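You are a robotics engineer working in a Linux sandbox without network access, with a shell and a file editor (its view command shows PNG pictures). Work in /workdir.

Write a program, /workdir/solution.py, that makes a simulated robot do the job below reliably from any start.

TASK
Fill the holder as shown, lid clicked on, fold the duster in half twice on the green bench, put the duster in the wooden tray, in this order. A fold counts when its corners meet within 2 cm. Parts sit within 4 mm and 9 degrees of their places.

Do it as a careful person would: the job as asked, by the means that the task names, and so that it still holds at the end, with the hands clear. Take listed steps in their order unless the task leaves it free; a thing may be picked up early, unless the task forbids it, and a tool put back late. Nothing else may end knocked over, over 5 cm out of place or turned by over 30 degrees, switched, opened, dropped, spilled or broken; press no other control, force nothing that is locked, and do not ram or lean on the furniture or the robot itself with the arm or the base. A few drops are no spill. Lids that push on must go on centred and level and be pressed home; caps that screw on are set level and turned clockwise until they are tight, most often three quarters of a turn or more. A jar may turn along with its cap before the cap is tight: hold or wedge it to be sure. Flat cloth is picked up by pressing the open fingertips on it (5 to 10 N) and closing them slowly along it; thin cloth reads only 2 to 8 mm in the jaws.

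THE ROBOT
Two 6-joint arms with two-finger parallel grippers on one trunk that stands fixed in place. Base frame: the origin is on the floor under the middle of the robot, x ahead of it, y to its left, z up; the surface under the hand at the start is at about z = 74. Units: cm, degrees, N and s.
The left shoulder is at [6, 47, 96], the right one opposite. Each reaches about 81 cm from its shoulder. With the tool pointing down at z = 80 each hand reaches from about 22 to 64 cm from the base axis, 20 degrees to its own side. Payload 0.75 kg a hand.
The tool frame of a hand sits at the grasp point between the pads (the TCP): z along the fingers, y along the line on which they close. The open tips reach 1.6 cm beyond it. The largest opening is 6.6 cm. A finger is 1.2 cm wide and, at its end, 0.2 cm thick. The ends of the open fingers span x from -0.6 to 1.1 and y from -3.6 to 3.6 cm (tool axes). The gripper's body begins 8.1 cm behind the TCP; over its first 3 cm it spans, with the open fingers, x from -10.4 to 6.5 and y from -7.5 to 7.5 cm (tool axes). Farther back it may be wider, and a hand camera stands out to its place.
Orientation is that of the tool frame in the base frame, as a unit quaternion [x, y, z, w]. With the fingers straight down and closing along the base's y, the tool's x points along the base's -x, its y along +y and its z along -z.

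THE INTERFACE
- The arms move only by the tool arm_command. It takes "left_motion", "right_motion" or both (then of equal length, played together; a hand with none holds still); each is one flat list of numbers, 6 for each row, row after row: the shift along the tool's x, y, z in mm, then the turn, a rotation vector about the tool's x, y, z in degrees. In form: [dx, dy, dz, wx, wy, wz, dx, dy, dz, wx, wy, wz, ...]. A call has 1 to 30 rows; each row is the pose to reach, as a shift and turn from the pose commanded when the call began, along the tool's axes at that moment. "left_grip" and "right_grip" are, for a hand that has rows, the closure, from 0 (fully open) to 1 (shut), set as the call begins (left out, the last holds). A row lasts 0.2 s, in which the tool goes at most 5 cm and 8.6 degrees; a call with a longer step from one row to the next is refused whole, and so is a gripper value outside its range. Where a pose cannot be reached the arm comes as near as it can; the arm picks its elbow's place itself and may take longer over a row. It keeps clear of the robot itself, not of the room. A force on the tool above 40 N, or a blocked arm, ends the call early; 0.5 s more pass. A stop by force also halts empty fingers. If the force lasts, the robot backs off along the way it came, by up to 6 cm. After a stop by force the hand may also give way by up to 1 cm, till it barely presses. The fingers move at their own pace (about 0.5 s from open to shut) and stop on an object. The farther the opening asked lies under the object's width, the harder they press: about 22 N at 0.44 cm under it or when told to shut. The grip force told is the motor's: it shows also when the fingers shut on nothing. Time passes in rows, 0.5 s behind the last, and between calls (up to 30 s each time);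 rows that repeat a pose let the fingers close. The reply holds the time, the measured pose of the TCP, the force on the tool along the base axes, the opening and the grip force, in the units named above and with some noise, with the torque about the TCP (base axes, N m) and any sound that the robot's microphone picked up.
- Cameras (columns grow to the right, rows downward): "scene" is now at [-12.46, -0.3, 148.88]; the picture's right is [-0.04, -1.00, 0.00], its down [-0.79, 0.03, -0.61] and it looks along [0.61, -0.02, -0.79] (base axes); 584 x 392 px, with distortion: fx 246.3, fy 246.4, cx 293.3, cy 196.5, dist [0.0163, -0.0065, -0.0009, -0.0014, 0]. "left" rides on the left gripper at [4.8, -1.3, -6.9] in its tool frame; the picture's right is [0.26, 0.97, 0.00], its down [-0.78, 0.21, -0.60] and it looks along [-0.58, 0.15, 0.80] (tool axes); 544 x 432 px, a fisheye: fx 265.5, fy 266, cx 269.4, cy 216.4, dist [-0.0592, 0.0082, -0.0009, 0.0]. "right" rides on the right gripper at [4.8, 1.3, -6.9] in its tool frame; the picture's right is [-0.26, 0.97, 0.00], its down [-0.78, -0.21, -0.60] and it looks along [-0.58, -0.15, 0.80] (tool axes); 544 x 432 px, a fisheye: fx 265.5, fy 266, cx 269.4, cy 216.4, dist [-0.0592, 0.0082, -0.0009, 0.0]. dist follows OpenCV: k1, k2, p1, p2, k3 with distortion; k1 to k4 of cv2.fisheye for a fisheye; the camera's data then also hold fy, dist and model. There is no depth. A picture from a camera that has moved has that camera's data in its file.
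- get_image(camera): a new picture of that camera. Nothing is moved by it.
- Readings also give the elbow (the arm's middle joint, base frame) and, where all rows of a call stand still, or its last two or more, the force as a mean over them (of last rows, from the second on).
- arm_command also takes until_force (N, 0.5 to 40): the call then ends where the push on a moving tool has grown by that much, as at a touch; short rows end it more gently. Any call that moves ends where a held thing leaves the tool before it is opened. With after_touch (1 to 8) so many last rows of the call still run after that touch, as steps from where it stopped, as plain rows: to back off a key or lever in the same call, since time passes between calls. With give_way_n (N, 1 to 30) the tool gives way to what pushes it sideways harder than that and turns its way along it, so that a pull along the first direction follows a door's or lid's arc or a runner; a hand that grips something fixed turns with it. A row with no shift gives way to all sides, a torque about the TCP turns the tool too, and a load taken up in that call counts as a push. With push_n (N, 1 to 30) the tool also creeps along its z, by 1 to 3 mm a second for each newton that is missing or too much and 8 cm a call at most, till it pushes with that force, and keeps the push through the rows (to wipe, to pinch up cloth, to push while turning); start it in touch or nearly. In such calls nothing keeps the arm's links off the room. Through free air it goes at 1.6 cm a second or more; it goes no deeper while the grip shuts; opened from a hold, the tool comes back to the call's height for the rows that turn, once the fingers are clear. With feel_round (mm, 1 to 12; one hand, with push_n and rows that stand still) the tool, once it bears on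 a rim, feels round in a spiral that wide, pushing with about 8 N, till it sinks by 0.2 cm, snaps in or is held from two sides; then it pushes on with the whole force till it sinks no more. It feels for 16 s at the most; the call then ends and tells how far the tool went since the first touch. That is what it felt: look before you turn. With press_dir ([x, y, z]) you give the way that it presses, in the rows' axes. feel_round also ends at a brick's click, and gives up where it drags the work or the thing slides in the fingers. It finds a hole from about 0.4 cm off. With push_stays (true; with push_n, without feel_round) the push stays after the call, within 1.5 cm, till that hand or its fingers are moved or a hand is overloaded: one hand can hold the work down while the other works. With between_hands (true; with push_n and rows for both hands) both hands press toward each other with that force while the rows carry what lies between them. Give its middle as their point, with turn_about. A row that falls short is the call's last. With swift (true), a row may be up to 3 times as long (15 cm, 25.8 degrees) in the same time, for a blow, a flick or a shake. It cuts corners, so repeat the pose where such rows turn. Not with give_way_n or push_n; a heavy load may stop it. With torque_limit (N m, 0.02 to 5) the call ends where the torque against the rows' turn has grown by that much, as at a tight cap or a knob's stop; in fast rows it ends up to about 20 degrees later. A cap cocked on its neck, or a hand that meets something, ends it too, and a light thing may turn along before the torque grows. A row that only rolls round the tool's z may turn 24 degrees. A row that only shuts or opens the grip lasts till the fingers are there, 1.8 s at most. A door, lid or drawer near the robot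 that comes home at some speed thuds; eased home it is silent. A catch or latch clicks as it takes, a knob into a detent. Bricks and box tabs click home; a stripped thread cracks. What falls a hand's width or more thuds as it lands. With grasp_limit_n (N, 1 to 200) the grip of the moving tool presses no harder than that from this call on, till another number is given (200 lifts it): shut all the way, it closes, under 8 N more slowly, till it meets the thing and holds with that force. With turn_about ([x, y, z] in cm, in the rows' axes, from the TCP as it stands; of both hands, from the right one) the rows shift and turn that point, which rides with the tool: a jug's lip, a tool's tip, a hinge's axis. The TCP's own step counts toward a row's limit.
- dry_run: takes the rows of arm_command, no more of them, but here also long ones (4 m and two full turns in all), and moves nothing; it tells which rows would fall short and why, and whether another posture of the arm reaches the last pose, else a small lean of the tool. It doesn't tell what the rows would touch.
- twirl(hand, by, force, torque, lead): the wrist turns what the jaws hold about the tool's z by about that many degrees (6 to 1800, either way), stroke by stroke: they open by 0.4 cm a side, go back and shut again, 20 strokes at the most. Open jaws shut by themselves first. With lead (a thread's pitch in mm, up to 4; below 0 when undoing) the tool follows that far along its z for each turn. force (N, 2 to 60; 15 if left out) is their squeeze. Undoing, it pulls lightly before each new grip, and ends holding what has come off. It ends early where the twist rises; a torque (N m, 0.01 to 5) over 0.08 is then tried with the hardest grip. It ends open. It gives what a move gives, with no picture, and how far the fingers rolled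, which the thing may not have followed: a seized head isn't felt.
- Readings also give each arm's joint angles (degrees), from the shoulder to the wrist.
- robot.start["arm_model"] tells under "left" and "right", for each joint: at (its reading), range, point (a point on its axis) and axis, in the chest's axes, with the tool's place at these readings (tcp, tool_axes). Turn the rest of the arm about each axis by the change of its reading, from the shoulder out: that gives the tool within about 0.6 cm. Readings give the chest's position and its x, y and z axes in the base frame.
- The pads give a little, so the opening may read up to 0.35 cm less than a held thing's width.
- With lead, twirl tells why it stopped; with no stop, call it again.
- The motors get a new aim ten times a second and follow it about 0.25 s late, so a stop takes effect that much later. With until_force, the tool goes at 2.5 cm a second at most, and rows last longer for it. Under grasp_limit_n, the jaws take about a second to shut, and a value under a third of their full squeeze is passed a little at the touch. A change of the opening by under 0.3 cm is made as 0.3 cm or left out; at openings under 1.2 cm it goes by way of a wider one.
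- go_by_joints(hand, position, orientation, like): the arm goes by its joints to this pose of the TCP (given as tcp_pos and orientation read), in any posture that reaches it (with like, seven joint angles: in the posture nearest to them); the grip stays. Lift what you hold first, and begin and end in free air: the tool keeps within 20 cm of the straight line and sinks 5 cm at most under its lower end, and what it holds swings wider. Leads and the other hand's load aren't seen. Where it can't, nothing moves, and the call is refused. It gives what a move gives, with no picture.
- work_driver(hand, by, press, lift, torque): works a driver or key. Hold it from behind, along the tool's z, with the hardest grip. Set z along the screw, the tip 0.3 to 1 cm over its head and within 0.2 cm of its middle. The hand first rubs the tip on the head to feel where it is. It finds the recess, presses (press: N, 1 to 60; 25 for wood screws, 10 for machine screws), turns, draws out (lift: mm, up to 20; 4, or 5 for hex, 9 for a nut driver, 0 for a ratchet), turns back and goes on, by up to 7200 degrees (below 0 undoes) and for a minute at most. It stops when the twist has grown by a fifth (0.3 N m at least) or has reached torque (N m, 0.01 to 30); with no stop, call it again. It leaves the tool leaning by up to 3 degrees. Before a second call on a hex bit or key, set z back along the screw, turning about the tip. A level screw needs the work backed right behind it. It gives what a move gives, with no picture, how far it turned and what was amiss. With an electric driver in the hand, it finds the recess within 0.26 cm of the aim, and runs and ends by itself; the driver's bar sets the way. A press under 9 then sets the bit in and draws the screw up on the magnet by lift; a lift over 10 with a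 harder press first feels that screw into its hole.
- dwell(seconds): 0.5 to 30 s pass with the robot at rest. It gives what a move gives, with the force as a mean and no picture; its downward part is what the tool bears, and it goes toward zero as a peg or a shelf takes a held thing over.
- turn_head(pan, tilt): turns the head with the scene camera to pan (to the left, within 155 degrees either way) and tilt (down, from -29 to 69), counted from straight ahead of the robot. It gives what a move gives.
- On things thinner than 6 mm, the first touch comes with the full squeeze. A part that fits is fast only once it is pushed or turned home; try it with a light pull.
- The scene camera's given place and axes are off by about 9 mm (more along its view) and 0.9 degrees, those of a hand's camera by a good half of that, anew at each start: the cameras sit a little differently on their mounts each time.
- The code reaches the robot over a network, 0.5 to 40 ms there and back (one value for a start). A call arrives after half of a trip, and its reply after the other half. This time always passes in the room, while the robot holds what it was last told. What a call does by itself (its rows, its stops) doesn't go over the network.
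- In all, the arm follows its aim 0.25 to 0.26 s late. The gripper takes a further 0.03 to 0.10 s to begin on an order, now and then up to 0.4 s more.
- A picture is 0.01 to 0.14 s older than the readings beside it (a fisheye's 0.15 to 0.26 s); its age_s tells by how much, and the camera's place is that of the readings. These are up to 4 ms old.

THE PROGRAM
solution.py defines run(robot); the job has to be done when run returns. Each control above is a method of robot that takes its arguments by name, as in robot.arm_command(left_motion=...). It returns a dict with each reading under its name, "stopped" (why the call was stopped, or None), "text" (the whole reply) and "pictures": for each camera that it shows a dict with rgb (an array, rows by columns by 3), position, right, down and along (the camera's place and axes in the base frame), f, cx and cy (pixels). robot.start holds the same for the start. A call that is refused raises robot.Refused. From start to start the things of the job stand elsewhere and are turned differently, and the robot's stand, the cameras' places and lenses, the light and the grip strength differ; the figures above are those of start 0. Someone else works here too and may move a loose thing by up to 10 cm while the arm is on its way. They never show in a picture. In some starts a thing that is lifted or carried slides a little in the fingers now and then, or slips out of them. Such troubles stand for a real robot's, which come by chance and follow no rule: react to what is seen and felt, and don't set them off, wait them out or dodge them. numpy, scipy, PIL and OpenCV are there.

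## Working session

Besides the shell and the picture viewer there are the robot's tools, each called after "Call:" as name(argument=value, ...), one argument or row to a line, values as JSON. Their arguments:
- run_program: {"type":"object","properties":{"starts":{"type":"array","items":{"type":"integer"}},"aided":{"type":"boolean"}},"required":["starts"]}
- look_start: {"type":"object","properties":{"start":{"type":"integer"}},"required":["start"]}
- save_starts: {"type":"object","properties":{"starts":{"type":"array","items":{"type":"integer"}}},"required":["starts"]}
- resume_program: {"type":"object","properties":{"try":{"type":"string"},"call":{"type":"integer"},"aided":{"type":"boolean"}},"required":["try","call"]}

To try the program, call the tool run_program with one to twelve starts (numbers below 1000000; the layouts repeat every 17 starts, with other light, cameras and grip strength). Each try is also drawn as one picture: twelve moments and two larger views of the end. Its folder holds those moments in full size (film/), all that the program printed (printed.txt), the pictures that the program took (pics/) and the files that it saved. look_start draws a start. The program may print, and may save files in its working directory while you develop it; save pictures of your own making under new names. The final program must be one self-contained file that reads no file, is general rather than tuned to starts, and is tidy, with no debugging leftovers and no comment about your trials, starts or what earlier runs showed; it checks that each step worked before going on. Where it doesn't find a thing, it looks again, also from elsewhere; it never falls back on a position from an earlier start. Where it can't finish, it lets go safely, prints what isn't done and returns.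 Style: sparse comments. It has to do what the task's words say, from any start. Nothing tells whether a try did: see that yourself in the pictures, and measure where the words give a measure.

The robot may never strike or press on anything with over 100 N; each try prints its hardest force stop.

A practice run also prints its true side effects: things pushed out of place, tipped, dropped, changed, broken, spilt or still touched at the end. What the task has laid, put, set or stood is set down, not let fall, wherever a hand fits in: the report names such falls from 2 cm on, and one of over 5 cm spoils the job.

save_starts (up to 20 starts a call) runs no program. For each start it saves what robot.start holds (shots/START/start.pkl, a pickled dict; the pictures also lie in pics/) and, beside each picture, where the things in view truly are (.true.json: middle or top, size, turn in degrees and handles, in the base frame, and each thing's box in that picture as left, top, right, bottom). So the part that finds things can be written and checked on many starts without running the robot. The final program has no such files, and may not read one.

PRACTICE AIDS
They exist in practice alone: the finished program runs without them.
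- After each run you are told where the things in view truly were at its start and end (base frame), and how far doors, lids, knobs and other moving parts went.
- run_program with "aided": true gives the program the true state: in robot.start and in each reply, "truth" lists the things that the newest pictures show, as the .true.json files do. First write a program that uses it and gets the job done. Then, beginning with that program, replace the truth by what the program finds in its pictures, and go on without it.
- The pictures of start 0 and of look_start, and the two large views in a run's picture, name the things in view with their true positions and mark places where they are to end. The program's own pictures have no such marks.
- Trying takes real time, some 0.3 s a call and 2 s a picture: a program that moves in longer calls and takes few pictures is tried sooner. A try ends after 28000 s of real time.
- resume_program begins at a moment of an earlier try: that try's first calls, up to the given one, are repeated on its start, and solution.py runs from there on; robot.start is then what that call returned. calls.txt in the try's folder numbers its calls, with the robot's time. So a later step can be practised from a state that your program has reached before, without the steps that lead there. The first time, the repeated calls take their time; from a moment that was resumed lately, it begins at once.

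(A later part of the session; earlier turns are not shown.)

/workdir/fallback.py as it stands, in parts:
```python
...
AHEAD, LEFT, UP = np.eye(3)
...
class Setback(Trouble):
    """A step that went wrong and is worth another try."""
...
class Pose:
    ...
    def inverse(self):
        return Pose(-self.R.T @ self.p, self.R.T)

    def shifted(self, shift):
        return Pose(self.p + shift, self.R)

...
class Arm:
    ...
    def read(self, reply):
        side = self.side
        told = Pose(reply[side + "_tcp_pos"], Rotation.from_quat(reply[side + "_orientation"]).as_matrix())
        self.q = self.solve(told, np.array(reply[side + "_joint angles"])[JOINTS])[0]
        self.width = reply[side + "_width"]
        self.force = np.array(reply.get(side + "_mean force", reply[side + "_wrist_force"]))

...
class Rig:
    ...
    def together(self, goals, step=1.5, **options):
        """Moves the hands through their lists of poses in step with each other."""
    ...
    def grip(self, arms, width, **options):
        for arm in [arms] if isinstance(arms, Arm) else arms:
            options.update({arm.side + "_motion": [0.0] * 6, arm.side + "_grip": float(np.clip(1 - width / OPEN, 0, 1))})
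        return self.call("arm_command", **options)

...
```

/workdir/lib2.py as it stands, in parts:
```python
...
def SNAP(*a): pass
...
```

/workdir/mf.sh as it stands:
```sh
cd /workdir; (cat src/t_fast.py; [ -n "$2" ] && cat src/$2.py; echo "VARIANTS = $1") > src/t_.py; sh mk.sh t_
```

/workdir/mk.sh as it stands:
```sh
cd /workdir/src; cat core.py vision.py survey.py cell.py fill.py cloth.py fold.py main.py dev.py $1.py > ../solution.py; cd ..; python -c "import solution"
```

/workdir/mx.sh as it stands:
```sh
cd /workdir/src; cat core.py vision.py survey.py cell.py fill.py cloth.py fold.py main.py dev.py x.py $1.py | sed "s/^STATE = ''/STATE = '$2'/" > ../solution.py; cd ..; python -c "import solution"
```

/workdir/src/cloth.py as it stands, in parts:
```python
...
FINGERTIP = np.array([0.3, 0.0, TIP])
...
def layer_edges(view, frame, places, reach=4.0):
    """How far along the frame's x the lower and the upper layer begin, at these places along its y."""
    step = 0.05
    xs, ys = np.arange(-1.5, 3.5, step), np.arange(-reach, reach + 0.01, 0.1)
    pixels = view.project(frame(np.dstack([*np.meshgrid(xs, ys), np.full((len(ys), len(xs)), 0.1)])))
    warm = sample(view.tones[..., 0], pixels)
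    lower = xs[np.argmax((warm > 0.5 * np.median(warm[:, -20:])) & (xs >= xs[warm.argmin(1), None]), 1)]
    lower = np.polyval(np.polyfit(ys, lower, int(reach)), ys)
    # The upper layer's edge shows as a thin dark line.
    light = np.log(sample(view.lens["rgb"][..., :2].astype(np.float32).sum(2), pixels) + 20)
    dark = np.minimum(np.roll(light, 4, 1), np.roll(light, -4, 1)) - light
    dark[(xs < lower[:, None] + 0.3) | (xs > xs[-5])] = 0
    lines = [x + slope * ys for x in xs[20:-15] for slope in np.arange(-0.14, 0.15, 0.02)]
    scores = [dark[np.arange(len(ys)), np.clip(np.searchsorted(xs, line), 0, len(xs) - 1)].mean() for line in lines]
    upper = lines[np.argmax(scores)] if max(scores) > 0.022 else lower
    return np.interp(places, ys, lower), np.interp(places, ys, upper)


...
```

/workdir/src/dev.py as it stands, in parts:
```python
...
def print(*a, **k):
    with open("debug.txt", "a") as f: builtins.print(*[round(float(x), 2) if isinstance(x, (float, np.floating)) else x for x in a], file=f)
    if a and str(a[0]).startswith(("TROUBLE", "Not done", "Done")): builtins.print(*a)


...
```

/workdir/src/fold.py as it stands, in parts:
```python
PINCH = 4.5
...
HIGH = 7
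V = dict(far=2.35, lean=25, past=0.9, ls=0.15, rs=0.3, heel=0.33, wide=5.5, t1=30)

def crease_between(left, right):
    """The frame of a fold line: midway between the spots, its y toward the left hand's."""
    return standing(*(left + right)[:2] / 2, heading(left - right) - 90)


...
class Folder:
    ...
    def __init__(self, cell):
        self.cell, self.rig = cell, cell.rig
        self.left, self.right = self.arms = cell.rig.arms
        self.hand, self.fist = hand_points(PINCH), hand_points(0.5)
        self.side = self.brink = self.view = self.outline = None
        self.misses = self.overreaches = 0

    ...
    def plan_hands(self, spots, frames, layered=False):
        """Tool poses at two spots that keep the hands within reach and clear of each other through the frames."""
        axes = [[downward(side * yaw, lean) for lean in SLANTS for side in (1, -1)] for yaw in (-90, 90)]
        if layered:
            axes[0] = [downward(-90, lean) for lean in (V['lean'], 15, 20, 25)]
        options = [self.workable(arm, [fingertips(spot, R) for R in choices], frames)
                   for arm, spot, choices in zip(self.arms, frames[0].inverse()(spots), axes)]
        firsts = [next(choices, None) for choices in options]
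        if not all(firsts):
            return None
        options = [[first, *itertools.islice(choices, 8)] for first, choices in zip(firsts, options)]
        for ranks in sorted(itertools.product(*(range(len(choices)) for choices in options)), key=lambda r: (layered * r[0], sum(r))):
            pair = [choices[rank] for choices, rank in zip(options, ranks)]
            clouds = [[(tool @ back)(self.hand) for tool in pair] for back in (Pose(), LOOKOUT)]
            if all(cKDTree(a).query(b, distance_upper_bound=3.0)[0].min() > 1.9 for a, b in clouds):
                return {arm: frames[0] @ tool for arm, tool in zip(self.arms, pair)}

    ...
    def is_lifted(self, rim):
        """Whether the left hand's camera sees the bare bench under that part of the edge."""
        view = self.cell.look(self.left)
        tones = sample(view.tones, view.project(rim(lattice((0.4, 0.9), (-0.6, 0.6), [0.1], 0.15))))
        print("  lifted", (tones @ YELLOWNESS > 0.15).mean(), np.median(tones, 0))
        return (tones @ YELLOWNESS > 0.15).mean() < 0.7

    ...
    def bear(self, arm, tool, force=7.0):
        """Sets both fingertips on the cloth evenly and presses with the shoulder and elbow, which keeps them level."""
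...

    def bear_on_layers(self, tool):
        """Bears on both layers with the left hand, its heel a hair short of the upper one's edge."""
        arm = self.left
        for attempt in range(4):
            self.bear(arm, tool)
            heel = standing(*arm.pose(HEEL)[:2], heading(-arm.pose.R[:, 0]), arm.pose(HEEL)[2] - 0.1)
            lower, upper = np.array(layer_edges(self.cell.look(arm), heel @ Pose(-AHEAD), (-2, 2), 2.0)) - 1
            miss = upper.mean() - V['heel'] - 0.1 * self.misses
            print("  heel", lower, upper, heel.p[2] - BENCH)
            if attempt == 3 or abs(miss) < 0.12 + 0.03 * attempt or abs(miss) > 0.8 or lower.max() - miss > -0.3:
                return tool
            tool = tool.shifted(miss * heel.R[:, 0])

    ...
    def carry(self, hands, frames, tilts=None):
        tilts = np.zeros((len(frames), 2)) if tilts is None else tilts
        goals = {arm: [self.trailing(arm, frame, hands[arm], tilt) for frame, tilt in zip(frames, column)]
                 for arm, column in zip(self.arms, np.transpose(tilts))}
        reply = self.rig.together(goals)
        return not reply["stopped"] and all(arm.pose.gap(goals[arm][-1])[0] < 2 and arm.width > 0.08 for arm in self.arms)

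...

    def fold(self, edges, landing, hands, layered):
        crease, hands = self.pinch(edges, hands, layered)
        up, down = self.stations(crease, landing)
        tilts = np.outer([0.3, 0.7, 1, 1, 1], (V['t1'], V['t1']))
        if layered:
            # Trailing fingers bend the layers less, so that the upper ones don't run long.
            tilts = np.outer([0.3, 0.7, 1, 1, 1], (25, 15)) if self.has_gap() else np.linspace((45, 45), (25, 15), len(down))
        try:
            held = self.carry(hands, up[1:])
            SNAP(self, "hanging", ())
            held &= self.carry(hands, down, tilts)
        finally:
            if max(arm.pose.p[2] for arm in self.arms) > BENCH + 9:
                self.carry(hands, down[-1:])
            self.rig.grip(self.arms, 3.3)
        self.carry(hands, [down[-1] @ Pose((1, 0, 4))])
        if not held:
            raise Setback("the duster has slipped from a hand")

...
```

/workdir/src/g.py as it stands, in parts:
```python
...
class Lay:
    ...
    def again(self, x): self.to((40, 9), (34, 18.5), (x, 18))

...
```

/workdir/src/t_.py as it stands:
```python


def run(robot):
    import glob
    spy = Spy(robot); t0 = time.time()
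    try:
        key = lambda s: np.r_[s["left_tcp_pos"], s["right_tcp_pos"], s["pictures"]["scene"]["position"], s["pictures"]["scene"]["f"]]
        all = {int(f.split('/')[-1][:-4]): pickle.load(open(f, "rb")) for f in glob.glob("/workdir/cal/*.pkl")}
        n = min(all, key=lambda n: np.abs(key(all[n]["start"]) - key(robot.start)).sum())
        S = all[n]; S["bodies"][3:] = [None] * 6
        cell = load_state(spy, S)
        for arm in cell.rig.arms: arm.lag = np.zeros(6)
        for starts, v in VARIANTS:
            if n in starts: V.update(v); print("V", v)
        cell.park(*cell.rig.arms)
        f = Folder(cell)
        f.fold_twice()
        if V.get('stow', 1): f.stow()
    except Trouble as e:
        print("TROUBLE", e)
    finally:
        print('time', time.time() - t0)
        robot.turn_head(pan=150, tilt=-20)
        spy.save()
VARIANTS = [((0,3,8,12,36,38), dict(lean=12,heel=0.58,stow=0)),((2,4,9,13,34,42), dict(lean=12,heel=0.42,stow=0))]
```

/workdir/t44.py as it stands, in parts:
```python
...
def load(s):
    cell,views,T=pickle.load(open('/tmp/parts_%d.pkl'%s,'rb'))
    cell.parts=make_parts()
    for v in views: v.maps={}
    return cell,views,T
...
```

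```bash
cd /workdir; cat > t72.py <<'E'
import sys,pickle,glob,numpy as np,re
# widths at pinch and after lift for all runs given
for a in sys.argv[1:]:
  for d in sorted(glob.glob('/workdir/runs/%s_*'%a),key=lambda d:int(d.split('start')[1])):
    try: L=pickle.load(open(d+'/log.pkl','rb'))['log']
    except Exception as e: continue
    out=[]
    for i,(n,kw,r) in enumerate(L):
        if n=='arm_command' and kw.get('left_grip')==1 and kw.get('right_grip')==1:
            nxt=[x for x in L[i+1:i+9] if x[0]=='arm_command'][:2]
            out.append('%.2f/%.2f'%(r['left_width'],r['right_width'])+''.join('>%.2f/%.2f%s'%(x[2]['left_width'],x[2]['right_width'],'!' if x[2].get('stopped') else '') for x in nxt))
    res=[re.sub(r'.*ALL ','',l) for l in open(d+'/debug.txt').read().split('\n') if 'outline' in l and 'ALL' in l]
    print(d.split('/')[-1],' | '.join(out),res[:1])
E
python t72.py 118 120 121
```

```text
118_start0 0.39/0.23>0.21/0.23>0.21/0.23 | 0.31/0.18>0.18/0.18>0.18/0.18 []
118_start2  []
118_start3 0.18/0.20>0.18/0.20>0.18/0.18 | 0.22/0.18>0.20/0.16>0.20/0.16 ['1.8']
118_start4 0.22/0.76>0.22/0.19>0.22/0.19 | 0.35/0.30>0.35/0.19>0.35/0.19 ['1.3']
118_start8 0.20/0.23>0.20/0.23>0.20/0.23 | 0.23/0.17>0.23/0.17>0.23/0.17 ['1.6']
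118_start9 0.20/0.20>0.20/0.20>0.20/0.20 | 0.22/0.18>0.22/0.18>0.22/0.18 ['3.1']
118_start12 0.19/0.19>0.19/0.19>0.19/0.19 | 0.30/0.16>0.30/0.16>0.27/0.16 ['1.8']
118_start13 0.46/0.23>0.20/0.23>0.20/0.23 | 0.53/0.59>0.17/0.17>0.17/0.17 ['1.9']
118_start34 0.20/0.23>0.20/0.23>0.20/0.23 | 0.76/0.18>0.18/0.18>0.17/0.18 ['1.7']
118_start36 0.73/0.20>0.20/0.20>0.20/0.20 | 0.73/0.20>0.23/0.18>0.23/0.20 ['5.8']
118_start38 0.20/0.20>0.20/0.20>0.20/0.20 | 0.26/0.18>0.26/0.18>0.25/0.18 ['1.4']
118_start42 0.23/0.32>0.23/0.23>0.23/0.23 | 0.30/0.21>0.28/0.21>0.30/0.21 ['2.0']
120_start0 0.62/0.21>0.21/0.21>0.21/0.21 | 0.18/0.60>0.18/0.18>0.18/0.18 ['4.4']
120_start2 0.20/0.18>0.20/0.18>0.20/0.18 | 0.24/0.00>0.24/0.00>0.24/0.00 | 0.15/0.71>0.15/0.27>0.15/0.27 ['2.8']
120_start3 0.44/0.20>0.18/0.20>0.18/0.20 | 0.54/0.80>0.20/0.18>0.20/0.18 ['2.0']
120_start4 0.78/0.32>0.22/0.19>0.22/0.19 | 0.24/0.16>0.24/0.16>0.22/0.16 ['3.3']
120_start8 0.20/0.23>0.20/0.23>0.20/0.23 | 0.73/0.20>0.23/0.20>0.23/0.20 ['1.3']
120_start9 0.20/0.22>0.20/0.22>0.20/0.22 | 0.31/0.40>0.29/0.13>0.22/0.13 ['4.1']
120_start12 0.22/0.19>0.19/0.19>0.19/0.19 | 0.84/0.27>0.27/0.22>0.27/0.22 ['2.5']
120_start13 0.23/0.26>0.23/0.23>0.23/0.23 | 0.26/0.17>0.26/0.17>0.26/0.17 ['1.3']
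120_start34 0.24/0.23>0.23/0.23>0.23/0.23 | 0.83/0.17>0.21/0.16>0.21/0.17 ['7.3']
120_start36 0.70/0.21>0.20/0.21>0.20/0.21 | 0.20/0.20>0.20/0.20>0.20/0.20 []
120_start38 0.20/0.20>0.20/0.20>0.20/0.20 | 0.82/0.18>0.20/0.18>0.18/0.18 ['1.4']
120_start42 0.23/0.35>0.23/0.21>0.23/0.21 | 0.76/0.23>0.25/0.21>0.23/0.21 ['2.6']
121_start0 0.21/0.70>0.21/0.21>0.21/0.21 | 0.34/0.47>0.34/0.18>0.34/0.18 ['1.4']
121_start2 0.20/0.20>0.20/0.20>0.20/0.20 | 0.24/0.17>0.25/0.17>0.25/0.17 ['1.6']
121_start3 0.18/0.20>0.18/0.20>0.18/0.20 | 0.88/0.16>0.84/0.16>0.86/0.16 []
121_start4 0.78/0.78>0.22/0.22>0.22/0.22 | 0.35/0.22>0.32/0.22>0.32/0.22 ['1.7']
121_start8 0.20/0.20>0.20/0.20>0.20/0.20 | 0.20/0.73>0.20/0.00!>0.20/0.00 | 0.99/0.26>0.96/0.26>0.96/0.26 ['18.9']
121_start9 0.70/0.57>0.20/0.20>0.20/0.20 | 0.22/0.35>0.22/0.18>0.22/0.18 ['0.7']
121_start12 0.19/0.19>0.19/0.19>0.19/0.19 | 0.30/0.16>0.30/0.16>0.27/0.16 ['1.6']
121_start13 0.23/0.43>0.23/0.20>0.23/0.20 | 0.59/0.17>0.26/0.17>0.26/0.17 ['1.6']
121_start34 0.23/0.20>0.23/0.20>0.23/0.20 | 0.30/0.18>0.29/0.18>0.30/0.18 ['1.4']
121_start36 0.75/0.20>0.20/0.20>0.20/0.20 | 0.21/0.00>0.21/0.00!>0.21/0.00 | 0.43/0.20>0.20/0.20>0.20/0.18 ['5.3']
121_start38 0.75/0.20>0.20/0.20>0.20/0.20 | 0.19/0.18>0.19/0.18>0.19/0.18 ['2.4']
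121_start42 0.23/0.25>0.23/0.23>0.23/0.23 | 0.76/0.28>0.28/0.21>0.30/0.21 ['2.1']
```

```bash
cd /workdir; cat show.py | head -40; python - <<'E'
import pickle,numpy as np,cv2,glob
ims=[]
for d,n in (('121_start36',86),('121_start8',71),('120_start2',None)):
    L=pickle.load(open('/workdir/runs/%s/log.pkl'%d,'rb'))['log']
    idx=[i for i,(nm,kw,r) in enumerate(L) if nm=='arm_command' and kw.get('left_grip')==1 and kw.get('right_grip')==1][1]
    pre=[r['pictures']['right']['rgb'] for nm,kw,r in L[:idx] if nm=='get_image' and kw['camera']=='right'][-1]
    post=[r['pictures']['right']['rgb'] for nm,kw,r in L[idx:] if nm=='get_image' and kw['camera']=='right'][0]
    ims.append(np.vstack([pre,post]))
    print(d,[ (np.round(r['right_wrist_force'],1),np.round(r['right_tcp_pos'],2)) for nm,kw,r in L[idx-2:idx+1]])
cv2.imwrite('/workdir/pics/a.png',np.hstack(ims)[...,::-1])
E
```

```text
import sys,pickle,cv2,numpy as np
# show.py rundir cols scale n1 n2 ...  (call numbers of get_image; ranges a-b; optional camera filter cam=left)
d=sys.argv[1];cols=int(sys.argv[2]);sc=float(sys.argv[3]);L=pickle.load(open(d+'/log.pkl','rb'))['log']
ns=[];cam=None
for a in sys.argv[4:]:
    if a.startswith('cam='): cam=a[4:].split(',')
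    elif '-' in a: x,y=a.split('-');ns+=range(int(x),min(int(y),len(L))+1)
    else: ns.append(int(a))
o=[]
for n in ns:
    for c,p in L[n-1][2].get('pictures',{}).items():
        if cam and c not in cam: continue
        im=p['rgb'][:,:,::-1]
        if c=='scene': im=cv2.resize(im[80:296,130:402],None,fx=2,fy=2,interpolation=2)
        im=cv2.resize(im,None,fx=sc,fy=sc,interpolation=3 if sc<1 else 2);cv2.putText(im,f'{n} {c}',(3,14),0,.5,(255,255,0),1);o.append(im)
while len(o)%cols:o.append(o[0]*0)
cv2.imwrite('pics/a.png',np.vstack([np.hstack(o[i:i+cols]) for i in range(0,len(o),cols)]))
121_start36 [(array([-0.3,  0.1,  9.8]), array([45.27, -4.79, 75.6 ])), (array([ 1.8,  2. , 10.4]), array([45.32, -4.69, 75.58])), (array([-0.4,  0.4,  7.9]), array([45.27, -4.73, 75.6 ]))]
121_start8 [(array([2.1, 3.3, 8.7]), array([44.77, -5.2 , 75.55])), (array([ 0.7, -0.3,  6.9]), array([44.73, -5.27, 75.55])), (array([ 0.7, -0.9,  8.7]), array([44.72, -5.31, 75.55]))]
120_start2 [(array([-0.3, -1.3,  9.6]), array([45.23, -4.2 , 75.6 ])), (array([0.8, 1.1, 8.6]), array([45.24, -4.22, 75.6 ])), (array([0.1, 1.1, 7.4]), array([45.22, -4.21, 75.59]))]
```

View /workdir/pics/a.png

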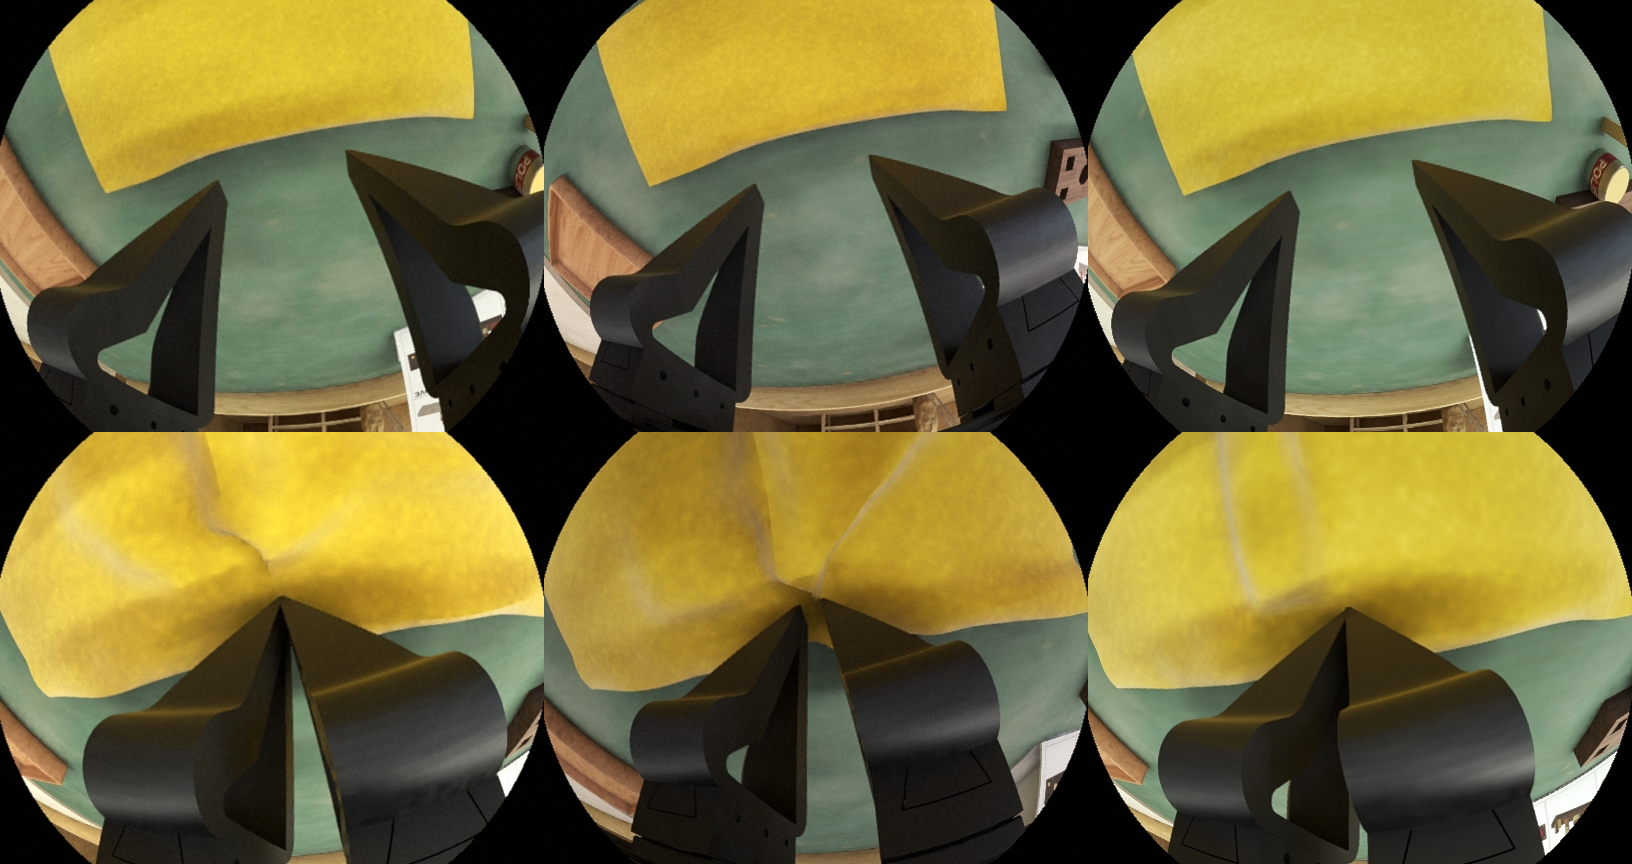

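```bash
cd /workdir; cat ma.sh; cat src/x7.py src/x_.py src/x.py; cat states/../t63.py | head -30; ls states cal
```

```text
cd /workdir; (cat src/$1.py; echo "ARGS = $3") > src/x_.py; sh mx.sh x_ $2

def truth(f):
    d = f.cell.robot.truth['duster']; return np.array(d['own_corners']), np.array(d['centre'])

def tug(f, at=(3.3, -3.3), yaw=-45, wide=4.0, force=7.0, lift=0.8, move=None, arm='left', lean=0):
    cell, rig = f.cell, f.rig; arm = getattr(f, arm)
    C, mid = truth(f)
    miss = (C[[0, 2, 3]].max(0) / 2 + C[[0, 2, 3]].min(0) / 2 - C[1]) * (1, 1, 0) if move is None else np.r_[move, 0]
    spot = C[1] * (1, 1, 0) + np.r_[at, BENCH + 0.3]
    tool = fingertips(spot, downward(yaw, lean))
    rig.grip(arm, wide)
    cell.travel(arm, tool @ LOOKOUT, floor=82); SNAP(f, 'look %s' % miss, (arm.side,))
    f.bear(arm, tool, force)
    rig.grip(arm, 0, grasp_limit_n=30); SNAP(f, 'pinched %s' % arm.width, (arm.side,))
    rig.go(arm, tool.shifted(lift * UP), step=0.5)
    rig.go(arm, tool.shifted(lift * UP + miss), tool.shifted(miss - 0.2 * UP), step=0.5, pressing=True); SNAP(f, 'moved', (arm.side,))
    rig.grip(arm, wide + 0.5)
    rig.go(arm, arm.pose.shifted(3 * UP), tool @ LOOKOUT); SNAP(f, 'off', (arm.side,))

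def exp(f):
    f.survey()
    for a in ARGS: tug(f, **a)

def exp(f):
    f.survey(); cell, rig, arm = f.cell, f.rig, f.right
    packet = standing(*f.outline.corners.mean(0)[:2], 0)
    plan = f.plan_tow(packet, f.side / 4)
    rig.grip(arm, SCOOP)
    cell.travel(arm, packet @ plan[1] @ LOOKOUT, floor=82)
    rim = Outline(cell.look(arm), cell.clutter(), packet.p[2] + 1.0).crossing(packet.at_height(BENCH)(4.5 * AHEAD), packet.R[:, 0])
    frames, tool = f.plan_tow(packet, packet.inverse()(rim)[0])
    f.scoop(frames[3] @ tool, packet.R[:, 0]); SNAP(f, "gripped", ("right",))
    spot = tool(FINGERTIP)
    for x, y, z, roll, tilt, yaw in ARGS:
        rig.go(arm, packet @ Pose(spot + (x, y, z), turn([0, 0, yaw]) @ turn([roll, tilt, 0])) @ Pose(-spot) @ tool, step=1.5)
        cell.look(); d = cell.robot.truth['duster']; C = np.array(d['own_corners'])
        SNAP(f, "%s h %.0f" % ((x, y, z, roll, tilt, yaw), heading(C.mean(0) - d['centre']) - 135), ("right",))
ARGS = [(0,0,1.2,0,0,0),(0,-2,1.2,0,0,0),(0,-4,1.2,0,0,0),(0,-2,1.2,0,0,0),(0,0,1.2,0,0,0),(0,2,1.2,0,0,0),(0,0,1.2,0,0,0),(0,0,1.2,0,0,-20),(0,0,1.2,0,0,0),(0,0,1.2,0,0,20),(0,0,1.2,0,0,0),(0,0,1.2,-15,0,0),(0,0,1.2,0,0,0),(0,0,1.2,15,0,0),(0,0,1.2,0,0,0),(0,0,7,0,0,0),(2,0,1.2,0,0,0),(5,0,1.2,0,0,0)]


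def run(robot):
    spy = Spy(robot); t0 = time.time()
    try:
        cell = load_state(spy)
        f = Folder(cell); f.side = 34.3
        exp(f)
    except Trouble as e:
        print("TROUBLE", e)
    finally:
        spy.save()
import cv2, numpy as np, pickle, sys, re
o=[]
for r in sys.argv[1:]:
    a,b=r.split('_'); d='runs/%s_start%s'%(a,b)
    T=open(d+'/debug.txt').read().split('\n')
    n=[int(l.split()[0]) for l in T if ' gripped ' in l][0]
    res=[l for l in T if 'outline' in l and 'ALL' in l]
    L=pickle.load(open(d+'/log.pkl','rb'))['log']
    ks=[k for k in range(n) if 'right' in L[k][2].get('pictures',{})]
    im=np.ascontiguousarray(L[ks[-2]][2]['pictures']['right']['rgb'][:,:,::-1])
    cv2.putText(im,r+' '+(re.sub('.* x ','',res[0]) if res else ''),(3,14),0,.5,(255,0,0),1); o.append(im)
cv2.imwrite('pics/a.png',np.vstack([np.hstack(o[i:i+2]) for i in range(0,len(o),2)]))
cal:
0.pkl
12.pkl
13.pkl
14.pkl
2.pkl
3.pkl
34.pkl
35.pkl
36.pkl
37.pkl
38.pkl
4.pkl
41.pkl
42.pkl
44.pkl
47.pkl
7.pkl
8.pkl
9.pkl

states:
c0.pkl
c12.pkl
c13.pkl
c14.pkl
c2.pkl
c3.pkl
c34.pkl
c35.pkl
c36.pkl
c37.pkl
c38.pkl
c4.pkl
c41.pkl
c42.pkl
c44.pkl
c47.pkl
c7.pkl
c8.pkl
c9.pkl
f14.pkl
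f2.pkl
f3.pkl
f4.pkl
f8.pkl
f9.pkl
p14.pkl
p2.pkl
p3.pkl
p4.pkl
p8.pkl
p9.pkl
```

```bash
cd /workdir; cp src/fold.py src/fold_121.py; python - <<'E'
import re
p='src/fold.py'; s=open(p).read()
a=s.index("        if layered:\n            tools[self.left] = self.bear_on_layers"); b=s.index("    def fold(self, edges")
s=s[:a]+'''        failed = self.arms
        for attempt in range(3):
            for arm in failed:
                if layered and arm is self.left:
                    tools[arm] = self.bear_on_layers(tools[arm], V['heel'] - 0.08 * attempt)
                else:
                    tools[arm] = tools[arm].shifted(rims[self.arms.index(arm)].R[:, 0] * (0, -0.3, 0.7)[attempt])
                    self.bear(arm, tools[arm], 7 + attempt)
            rig.grip(failed, 0, grasp_limit_n=30)
            SNAP(self, "pinched", ("left", "right") if layered else ())
            crease = crease_between(*(tool(FINGERTIP) for tool in tools.values()))
            hands = {arm: crease.inverse() @ tool for arm, tool in tools.items()}
            failed = [arm for arm in self.arms if arm.width < 0.08]
            if not failed:
                self.carry(hands, [crease.shifted(3 * UP)])
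                failed = [arm for arm in self.arms if not 0.08 < arm.width < 0.6 or layered and arm is self.left and not self.is_lifted(rims[0])]
            if not failed:
                return crease, hands
            print("  AGAIN", [arm.side for arm in failed], self.left.width, self.right.width)
            # Opening the fingers on the bench spreads the ridge out again.
            rig.together({arm: [tool.shifted(-0.3 * UP)] for arm, tool in tools.items()}, step=0.8, pressing=True)
            for arm in self.arms if attempt == 2 else failed:
                rig.grip(arm, V['wide'] if layered and arm is self.left else PINCH)
        raise Setback("the duster is not in both hands")

'''+s[b:]
s=s.replace("def bear_on_layers(self, tool):","def bear_on_layers(self, tool, short):").replace("its heel a hair short of the upper one's edge","its heel that far short of the upper one's edge")
s=s.replace("miss = upper.mean() - V['heel'] - 0.1 * self.misses","miss = upper.mean() - short")
s=s.replace("self.misses = self.overreaches = 0","self.overreaches = 0")
s=s.replace("lean=25, past=0.9, ls=0.15, rs=0.3, heel=0.33","lean=15, past=0.9, ls=0.15, rs=0.3, heel=0.42")
s=s.replace("(V['lean'], 15, 20, 25)","(V['lean'], 20, 25)")
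open(p,'w').write(s)
p='src/cloth.py'; s=open(p).read()
s=s.replace("(xs >= xs[warm.argmin(1), None])","(xs >= xs[warm[:, xs < 0.5].argmin(1), None])")
open(p,'w').write(s)
E
sh mf.sh "[]"; cat lc.sh
```

```text
for d in /workdir/runs/$1_*; do echo "${d##*_start} $(grep '^V' $d/debug.txt | tr -d "'{} " | cut -c2-) | $(grep -E "outline.*c1-2" $d/debug.txt | sed -n 2p | sed 's/.* c0 /c0 /; s/ c2 .*//') | $(grep -E "ALL|TROUBLE|SETBACK|^inside [0-9]\.|^inside 1[0-9]\." $d/debug.txt | grep -vE "${X:-gripped|towed|hanging}" | sed 's/ c3 [^xc]*x/ x/; s/ area.*ext [0-9.]* [0-9.]*//; s/ w [0-9.]* / w /; s/^[0-9]* //; s/outline //; s/hanging/H/' | cut -c1-80 | tr '\n' '|')"; done
```

Call:
run_program(
  starts=[0,2,3,4,8,9,12,13,34,36,38,42],
  aided=true,
)

```text
start 0: the program ran to its end; ended at 194 s after 97 calls; force stops 0; side effects: none; picture: runs/122_start0/film.png
truly, at the start (base frame, cm): polish tin middle [42.6, 28.0, 76.1], turned -127.0 degrees; lemon oil bottle middle [49.0, 45.1, 78.7], turned 162.0 degrees; round wax brush middle [49.6, 22.2, 79.6], turned -173.0 degrees; pale filler stick middle [43.6, 42.2, 77.1], turned 76.0 degrees; dark filler stick middle [29.1, 27.3, 77.1], turned -91.0 degrees; red lid middle [39.0, 18.1, 74.6], turned 103.0 degrees; duster middle [49.1, -3.8, 74.0], its own corners [[31.6, 14.1, 74.1], [31.5, -20.2, 74.1], [65.7, -21.0, 74.1], [65.8, 13.4, 74.1]], 100% lying open; green bench top [65.0, -3.0, 74.0], turned -90.0 degrees; wooden tray top [45.5, -36.4, 74.5], turned -105.0 degrees; wooden tray middle [45.5, -36.4, 75.5], turned -105.0 degrees; leaflet middle [80.7, 25.6, 87.3], turned -107.0 degrees
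truly, at the end (base frame, cm): polish tin middle [42.6, 28.0, 76.1], turned -127.0 degrees; lemon oil bottle middle [49.0, 45.1, 78.7], turned 162.0 degrees; pale filler stick middle [43.6, 42.2, 77.1], turned 76.0 degrees; dark filler stick middle [29.1, 27.3, 77.1], turned -91.0 degrees; red lid middle [39.0, 18.1, 74.6], turned 103.0 degrees; duster middle [45.6, -35.9, 75.1], its own corners [[55.4, -29.9, 74.6], [55.1, -31.4, 74.9], [55.4, -29.7, 74.7], [55.2, -29.6, 74.6]], 25% lying open; wooden tray top [45.5, -36.4, 74.5], turned -105.0 degrees; wooden tray middle [45.5, -36.4, 75.5], turned -105.0 degrees

start 2: the program ran to its end; ended at 248 s after 123 calls; force stops 0; side effects: none; picture: runs/122_start2/film.png
truly, at the start (base frame, cm): polish tin middle [53.2, 21.0, 76.1], turned 99.0 degrees; lemon oil bottle middle [38.3, 22.6, 78.7], turned 89.0 degrees; round wax brush middle [40.6, 45.1, 79.6], turned -74.0 degrees; pale filler stick middle [47.9, 21.5, 77.1], turned 169.0 degrees; dark filler stick middle [48.9, 38.5, 77.1], turned 12.0 degrees; red lid middle [37.9, 31.0, 74.6], turned 60.0 degrees; duster middle [56.7, -9.5, 74.0], its own corners [[38.9, 8.1, 74.1], [39.5, -26.3, 74.1], [73.6, -26.3, 74.1], [73.1, 8.0, 74.1]], 100% lying open; green bench top [70.0, -8.0, 74.0], turned -90.0 degrees; wooden tray top [47.2, -46.2, 74.5], turned -80.0 degrees
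truly, at the end (base frame, cm): lemon oil bottle middle [38.3, 22.6, 78.7], turned 89.0 degrees; round wax brush middle [40.6, 45.1, 79.6], turned -74.0 degrees; pale filler stick middle [47.9, 21.5, 77.1], turned 169.0 degrees; dark filler stick middle [48.9, 38.5, 77.1], turned 12.0 degrees; red lid middle [37.9, 31.0, 74.6], turned 60.0 degrees; duster middle [45.6, -46.9, 74.8], its own corners [[50.9, -36.5, 74.6], [50.3, -36.4, 74.9], [49.2, -36.4, 74.8], [49.4, -36.3, 74.7]], 27% lying open; wooden tray middle [47.3, -46.2, 75.5], turned -80.0 degrees

start 3: the program ran to its end; ended at 184 s after 97 calls; force stops 0; side effects: none; picture: runs/122_start3/film.png
truly, at the start (base frame, cm): polish tin middle [36.4, 29.0, 76.1], turned -5.0 degrees; lemon oil bottle middle [26.7, 48.6, 78.7], turned 24.0 degrees; round wax brush middle [24.7, 40.5, 79.6], turned -137.0 degrees; pale filler stick middle [30.2, 33.5, 77.1], turned -83.0 degrees; dark filler stick middle [39.6, 57.8, 77.1], turned -53.0 degrees; red lid middle [27.3, 26.4, 74.6], turned 106.0 degrees; duster middle [39.9, 1.3, 74.0], its own corners [[20.8, 17.4, 74.1], [24.1, -16.8, 74.1], [58.1, -14.1, 74.1], [54.8, 20.0, 74.1]], 100% lying open; green bench top [60.0, 2.0, 74.0], turned -90.0 degrees; wooden tray middle [47.4, -35.8, 75.5], turned -75.0 degrees
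truly, at the end (base frame, cm): polish tin middle [36.4, 29.0, 76.1], turned -5.0 degrees; pale filler stick middle [30.2, 33.5, 77.1], turned -83.0 degrees; dark filler stick middle [39.6, 57.8, 77.1], turned -53.0 degrees; red lid middle [27.3, 26.4, 74.6], turned 106.0 degrees; duster middle [46.4, -35.5, 74.8], its own corners [[52.0, -24.9, 74.6], [49.3, -24.8, 74.9], [50.8, -24.9, 74.8], [50.8, -25.1, 74.7]], 27% lying open; green bench top [60.0, 2.0, 74.0], turned -90.0 degrees; wooden tray top [47.4, -35.8, 74.5], turned -75.0 degrees; wooden tray middle [47.4, -35.8, 75.5], turned -75.0 degrees

start 4: the program ran to its end; ended at 181 s after 89 calls; force stops 0; side effects: none; picture: runs/122_start4/film.png
truly, at the start (base frame, cm): polish tin middle [45.1, 20.2, 76.1], turned 174.0 degrees; lemon oil bottle middle [28.2, 36.7, 78.7], turned 114.0 degrees; round wax brush middle [55.0, 48.4, 79.6], turned 48.0 degrees; pale filler stick middle [42.3, 38.7, 77.1], turned -110.0 degrees; dark filler stick middle [47.3, 27.7, 77.1], turned 65.0 degrees; red lid middle [36.2, 23.6, 74.6], turned 104.0 degrees; duster middle [43.7, -6.0, 74.0], its own corners [[26.7, 12.4, 74.1], [25.7, -22.0, 74.1], [59.9, -23.5, 74.1], [60.7, 10.7, 74.1]], 100% lying open; green bench top [65.0, -3.0, 74.0], turned -90.0 degrees; wooden tray top [55.1, -39.1, 74.5], turned -94.0 degrees
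truly, at the end (base frame, cm): polish tin middle [45.1, 20.2, 76.1], turned 174.0 degrees; round wax brush middle [55.0, 48.4, 79.6], turned 48.0 degrees; pale filler stick middle [42.3, 38.7, 77.1], turned -110.0 degrees; dark filler stick middle [47.3, 27.7, 77.1], turned 65.0 degrees; red lid middle [36.2, 23.6, 74.6], turned 104.0 degrees; duster middle [56.1, -39.4, 75.0], its own corners [[66.3, -33.2, 74.6], [65.1, -33.6, 74.9], [65.2, -32.8, 74.7], [65.2, -32.7, 74.7]], 26% lying open; green bench top [65.0, -3.0, 74.0], turned -90.0 degrees; wooden tray top [55.1, -39.1, 74.5], turned -94.0 degrees; wooden tray middle [55.1, -39.1, 75.5], turned -94.0 degrees

start 8: the program ran to its end; ended at 191 s after 95 calls; force stops 0; side effects: none; picture: runs/122_start8/film.png
truly, at the start (base frame, cm): polish tin middle [40.7, 20.7, 76.1], turned -104.0 degrees; lemon oil bottle middle [41.3, 39.5, 78.7], turned -97.0 degrees; round wax brush middle [49.6, 29.5, 79.6], turned 103.0 degrees; pale filler stick middle [37.8, 32.3, 77.1], turned 117.0 degrees; dark filler stick middle [56.9, 46.0, 77.1], turned -82.0 degrees; red lid middle [29.5, 40.2, 74.6], turned 76.0 degrees; duster middle [47.6, -4.9, 74.0], its own corners [[30.5, 13.4, 74.1], [29.7, -20.9, 74.1], [63.8, -22.4, 74.1], [64.6, 11.8, 74.1]], 100% lying open; green bench top [65.0, -3.0, 74.0], turned -90.0 degrees; wooden tray top [55.9, -43.3, 74.5], turned -63.0 degrees
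truly, at the end (base frame, cm): polish tin middle [40.7, 20.7, 76.1], turned -104.0 degrees; lemon oil bottle middle [41.3, 39.5, 78.7], turned -97.0 degrees; round wax brush middle [49.6, 29.5, 79.6], turned 103.0 degrees; pale filler stick middle [37.8, 32.3, 77.1], turned 117.0 degrees; dark filler stick middle [56.9, 46.0, 77.1], turned -82.0 degrees; duster middle [53.1, -42.5, 75.0], its own corners [[55.3, -31.4, 74.6], [55.5, -31.9, 74.9], [54.8, -30.9, 74.8], [54.1, -31.4, 74.6]], 27% lying open; green bench top [65.0, -3.0, 74.0], turned -90.0 degrees; wooden tray middle [55.9, -43.3, 75.5], turned -63.0 degrees

start 9: the program ran to its end; ended at 185 s after 92 calls; force stops 0; side effects: none; picture: runs/122_start9/film.png
truly, at the start (base frame, cm): polish tin middle [40.1, 29.4, 76.1], turned 36.0 degrees; lemon oil bottle middle [41.5, 17.8, 78.7], turned 180.0 degrees; round wax brush middle [41.0, 39.8, 79.6], turned -85.0 degrees; pale filler stick middle [32.5, 30.5, 77.1], turned -55.0 degrees; dark filler stick middle [47.7, 43.1, 77.1], turned 42.0 degrees; red lid middle [41.7, 47.8, 74.6], turned 80.0 degrees; duster middle [44.3, -3.4, 74.0], its own corners [[25.5, 13.2, 74.1], [28.0, -21.1, 74.1], [62.2, -19.3, 74.1], [59.7, 15.0, 74.1]], 100% lying open; green bench top [65.0, -3.0, 74.0], turned -90.0 degrees; wooden tray top [55.9, -44.2, 74.5], turned -75.0 degrees
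truly, at the end (base frame, cm): polish tin middle [40.1, 29.4, 76.1], turned 36.0 degrees; lemon oil bottle middle [41.5, 17.8, 78.7], turned 180.0 degrees; round wax brush middle [41.0, 39.8, 79.6], turned -85.0 degrees; pale filler stick middle [32.5, 30.5, 77.1], turned -55.0 degrees; dark filler stick middle [47.7, 43.1, 77.1], turned 42.0 degrees; red lid middle [41.7, 47.8, 74.6], turned 80.0 degrees; duster middle [55.3, -44.0, 75.0], its own corners [[61.4, -35.8, 74.6], [60.2, -33.4, 74.7], [59.6, -31.7, 74.6], [59.9, -34.9, 74.6]], 29% lying open; wooden tray middle [55.9, -44.2, 75.5], turned -75.0 degrees

start 12: the program ran to its end; ended at 201 s after 101 calls; force stops 0; side effects: none; picture: runs/122_start12/film.png
truly, at the start (base frame, cm): polish tin middle [27.4, 36.7, 76.1], turned -134.0 degrees; lemon oil bottle middle [26.7, 26.8, 78.7], turned 75.0 degrees; round wax brush middle [38.6, 44.1, 79.6], turned 120.0 degrees; pale filler stick middle [32.4, 51.0, 77.1], turned -79.0 degrees; dark filler stick middle [37.2, 35.7, 77.1], turned 15.0 degrees; red lid middle [31.7, 19.6, 74.6], turned 16.0 degrees; duster middle [40.2, -0.9, 74.0], its own corners [[23.2, 17.5, 74.1], [22.2, -16.9, 74.1], [56.4, -18.5, 74.1], [57.2, 15.8, 74.1]], 100% lying open; green bench top [60.0, -3.0, 74.0], turned -90.0 degrees; wooden tray top [51.3, -44.4, 74.5], turned -96.0 degrees
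truly, at the end (base frame, cm): lemon oil bottle middle [26.7, 26.8, 78.7], turned 75.0 degrees; round wax brush middle [38.6, 44.1, 79.6], turned 120.0 degrees; pale filler stick middle [32.4, 51.0, 77.1], turned -79.0 degrees; dark filler stick middle [37.2, 35.7, 77.1], turned 15.0 degrees; red lid middle [31.7, 19.6, 74.6], turned 16.0 degrees; duster middle [50.8, -45.3, 75.0], its own corners [[59.1, -39.0, 74.6], [61.1, -40.1, 74.6], [61.0, -38.9, 74.6], [59.1, -38.2, 74.7]], 26% lying open; green bench top [60.0, -3.0, 74.0], turned -90.0 degrees; wooden tray middle [51.3, -44.4, 75.5], turned -96.0 degrees

start 13: the program ran to its end; ended at 182 s after 93 calls; force stops 0; side effects: none; picture: runs/122_start13/film.png
truly, at the start (base frame, cm): polish tin middle [45.0, 33.1, 76.1], turned -153.0 degrees; lemon oil bottle middle [44.9, 61.3, 78.7], turned 135.0 degrees; round wax brush middle [48.6, 40.9, 79.6], turned -35.0 degrees; pale filler stick middle [49.1, 54.9, 77.1], turned -142.0 degrees; dark filler stick middle [36.3, 27.8, 77.1], turned -67.0 degrees; red lid middle [33.7, 49.2, 74.6], turned 39.0 degrees; duster middle [43.5, 4.9, 74.0], its own corners [[26.9, 23.7, 74.1], [25.1, -10.6, 74.1], [59.2, -13.1, 74.1], [61.0, 21.2, 74.1]], 100% lying open; green bench top [65.0, 7.0, 74.0], turned -90.0 degrees; wooden tray top [48.6, -33.5, 74.5], turned -78.0 degrees; wooden tray middle [48.6, -33.5, 75.5], turned -78.0 degrees
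truly, at the end (base frame, cm): polish tin middle [45.0, 33.1, 76.1], turned -153.0 degrees; lemon oil bottle middle [44.9, 61.3, 78.7], turned 135.0 degrees; round wax brush middle [48.6, 40.9, 79.6], turned -35.0 degrees; pale filler stick middle [49.1, 54.9, 77.1], turned -142.0 degrees; dark filler stick middle [36.3, 27.8, 77.1], turned -67.0 degrees; red lid middle [33.7, 49.2, 74.6], turned 39.0 degrees; duster middle [48.4, -32.9, 75.2], its own corners [[55.0, -23.4, 74.6], [53.1, -23.6, 74.9], [54.2, -23.5, 74.8], [54.5, -23.5, 74.7]], 25% lying open; green bench top [65.0, 7.0, 74.0], turned -90.0 degrees; wooden tray top [48.6, -33.5, 74.5], turned -78.0 degrees; wooden tray middle [48.6, -33.5, 75.5], turned -78.0 degrees

start 34: the program ran to its end; ended at 186 s after 94 calls; force stops 0; side effects: none; picture: runs/122_start34/film.png
truly, at the start (base frame, cm): polish tin middle [42.6, 28.0, 76.1], turned -127.0 degrees; lemon oil bottle middle [49.0, 45.1, 78.7], turned 162.0 degrees; round wax brush middle [49.6, 22.2, 79.6], turned -173.0 degrees; pale filler stick middle [43.6, 42.2, 77.1], turned 76.0 degrees; dark filler stick middle [29.1, 27.3, 77.1], turned -91.0 degrees; red lid middle [39.0, 18.1, 74.6], turned 103.0 degrees; duster middle [49.1, -3.8, 74.0], its own corners [[31.6, 14.1, 74.1], [31.5, -20.2, 74.1], [65.7, -21.0, 74.1], [65.8, 13.4, 74.1]], 100% lying open; green bench top [65.0, -3.0, 74.0], turned -90.0 degrees; wooden tray top [45.5, -36.4, 74.5], turned -105.0 degrees; leaflet middle [80.7, 25.6, 87.3], turned -107.0 degrees
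truly, at the end (base frame, cm): polish tin middle [42.6, 28.0, 76.1], turned -127.0 degrees; lemon oil bottle middle [49.0, 45.1, 78.7], turned 162.0 degrees; pale filler stick middle [43.6, 42.2, 77.1], turned 76.0 degrees; dark filler stick middle [29.1, 27.3, 77.1], turned -91.0 degrees; red lid middle [39.0, 18.1, 74.6], turned 103.0 degrees; duster middle [45.4, -37.0, 75.0], its own corners [[55.7, -32.0, 74.6], [54.5, -31.5, 74.9], [54.4, -31.0, 74.8], [55.8, -31.5, 74.7]], 27% lying open; green bench top [65.0, -3.0, 74.0], turned -90.0 degrees; wooden tray top [45.5, -36.4, 74.5], turned -105.0 degrees; wooden tray middle [45.5, -36.4, 75.5], turned -105.0 degrees

start 36: the program ran to its end; ended at 273 s after 140 calls; force stops 0; side effects: none; picture: runs/122_start36/film.png
truly, at the start (base frame, cm): polish tin middle [53.2, 21.0, 76.1], turned 99.0 degrees; lemon oil bottle middle [38.3, 22.6, 78.7], turned 89.0 degrees; round wax brush middle [40.6, 45.1, 79.6], turned -74.0 degrees; pale filler stick middle [47.9, 21.5, 77.1], turned 169.0 degrees; dark filler stick middle [48.9, 38.5, 77.1], turned 12.0 degrees; red lid middle [37.9, 31.0, 74.6], turned 60.0 degrees; duster middle [56.7, -9.5, 74.0], its own corners [[38.9, 8.1, 74.1], [39.5, -26.3, 74.1], [73.6, -26.3, 74.1], [73.1, 8.0, 74.1]], 100% lying open; green bench top [70.0, -8.0, 74.0], turned -90.0 degrees; wooden tray top [47.2, -46.2, 74.5], turned -80.0 degrees; wooden tray middle [47.2, -46.2, 75.5], turned -80.0 degrees
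truly, at the end (base frame, cm): lemon oil bottle middle [38.3, 22.6, 78.7], turned 89.0 degrees; round wax brush middle [40.6, 45.1, 79.6], turned -74.0 degrees; dark filler stick middle [48.9, 38.5, 77.1], turned 12.0 degrees; red lid middle [37.9, 31.0, 74.6], turned 60.0 degrees; duster middle [46.6, -46.5, 75.0], its own corners [[50.7, -36.3, 74.6], [51.9, -36.2, 74.7], [51.8, -36.0, 74.6], [50.0, -36.4, 74.7]], 26% lying open; wooden tray middle [47.3, -46.2, 75.5], turned -80.0 degrees

start 38: the program ran to its end; ended at 206 s after 102 calls; force stops 0; side effects: none; picture: runs/122_start38/film.png
truly, at the start (base frame, cm): polish tin middle [45.1, 20.2, 76.1], turned 174.0 degrees; lemon oil bottle middle [28.3, 36.7, 78.7], turned 114.0 degrees; round wax brush middle [55.0, 48.4, 79.6], turned 48.0 degrees; pale filler stick middle [42.3, 38.7, 77.1], turned -110.0 degrees; dark filler stick middle [47.3, 27.7, 77.1], turned 65.0 degrees; red lid middle [36.2, 23.6, 74.6], turned 104.0 degrees; duster middle [43.7, -6.0, 74.0], its own corners [[26.7, 12.4, 74.1], [25.7, -22.0, 74.1], [59.9, -23.6, 74.1], [60.7, 10.7, 74.1]], 100% lying open; green bench top [65.0, -3.0, 74.0], turned -90.0 degrees; wooden tray top [55.1, -39.1, 74.5], turned -94.0 degrees
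truly, at the end (base frame, cm): pale filler stick middle [42.3, 38.7, 77.1], turned -110.0 degrees; red lid middle [36.2, 23.6, 74.6], turned 104.0 degrees; duster middle [55.1, -38.6, 74.8], its own corners [[64.4, -31.2, 74.6], [63.3, -31.2, 74.9], [63.2, -30.9, 74.7], [63.8, -31.1, 74.7]], 26% lying open; wooden tray middle [55.1, -39.1, 75.5], turned -94.0 degrees

start 42: the program ran to its end; ended at 195 s after 95 calls; force stops 0; side effects: none; picture: runs/122_start42/film.png
truly, at the start (base frame, cm): polish tin middle [40.7, 20.7, 76.1], turned -104.0 degrees; lemon oil bottle middle [41.3, 39.5, 78.7], turned -97.0 degrees; round wax brush middle [49.6, 29.5, 79.6], turned 103.0 degrees; pale filler stick middle [37.8, 32.3, 77.1], turned 117.0 degrees; dark filler stick middle [56.9, 46.0, 77.1], turned -82.0 degrees; red lid middle [29.5, 40.2, 74.6], turned 76.0 degrees; duster middle [47.6, -4.9, 74.0], its own corners [[30.5, 13.4, 74.1], [29.7, -20.9, 74.1], [63.8, -22.4, 74.1], [64.6, 11.9, 74.1]], 100% lying open; green bench top [65.0, -3.0, 74.0], turned -90.0 degrees; wooden tray top [55.9, -43.3, 74.5], turned -63.0 degrees
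truly, at the end (base frame, cm): pale filler stick middle [37.8, 32.3, 77.1], turned 117.0 degrees; duster middle [53.7, -42.7, 75.0], its own corners [[55.7, -31.4, 74.6], [56.6, -32.3, 74.9], [55.6, -31.2, 74.8], [55.0, -31.7, 74.7]], 27% lying open; wooden tray middle [55.9, -43.3, 75.5], turned -63.0 degrees
```

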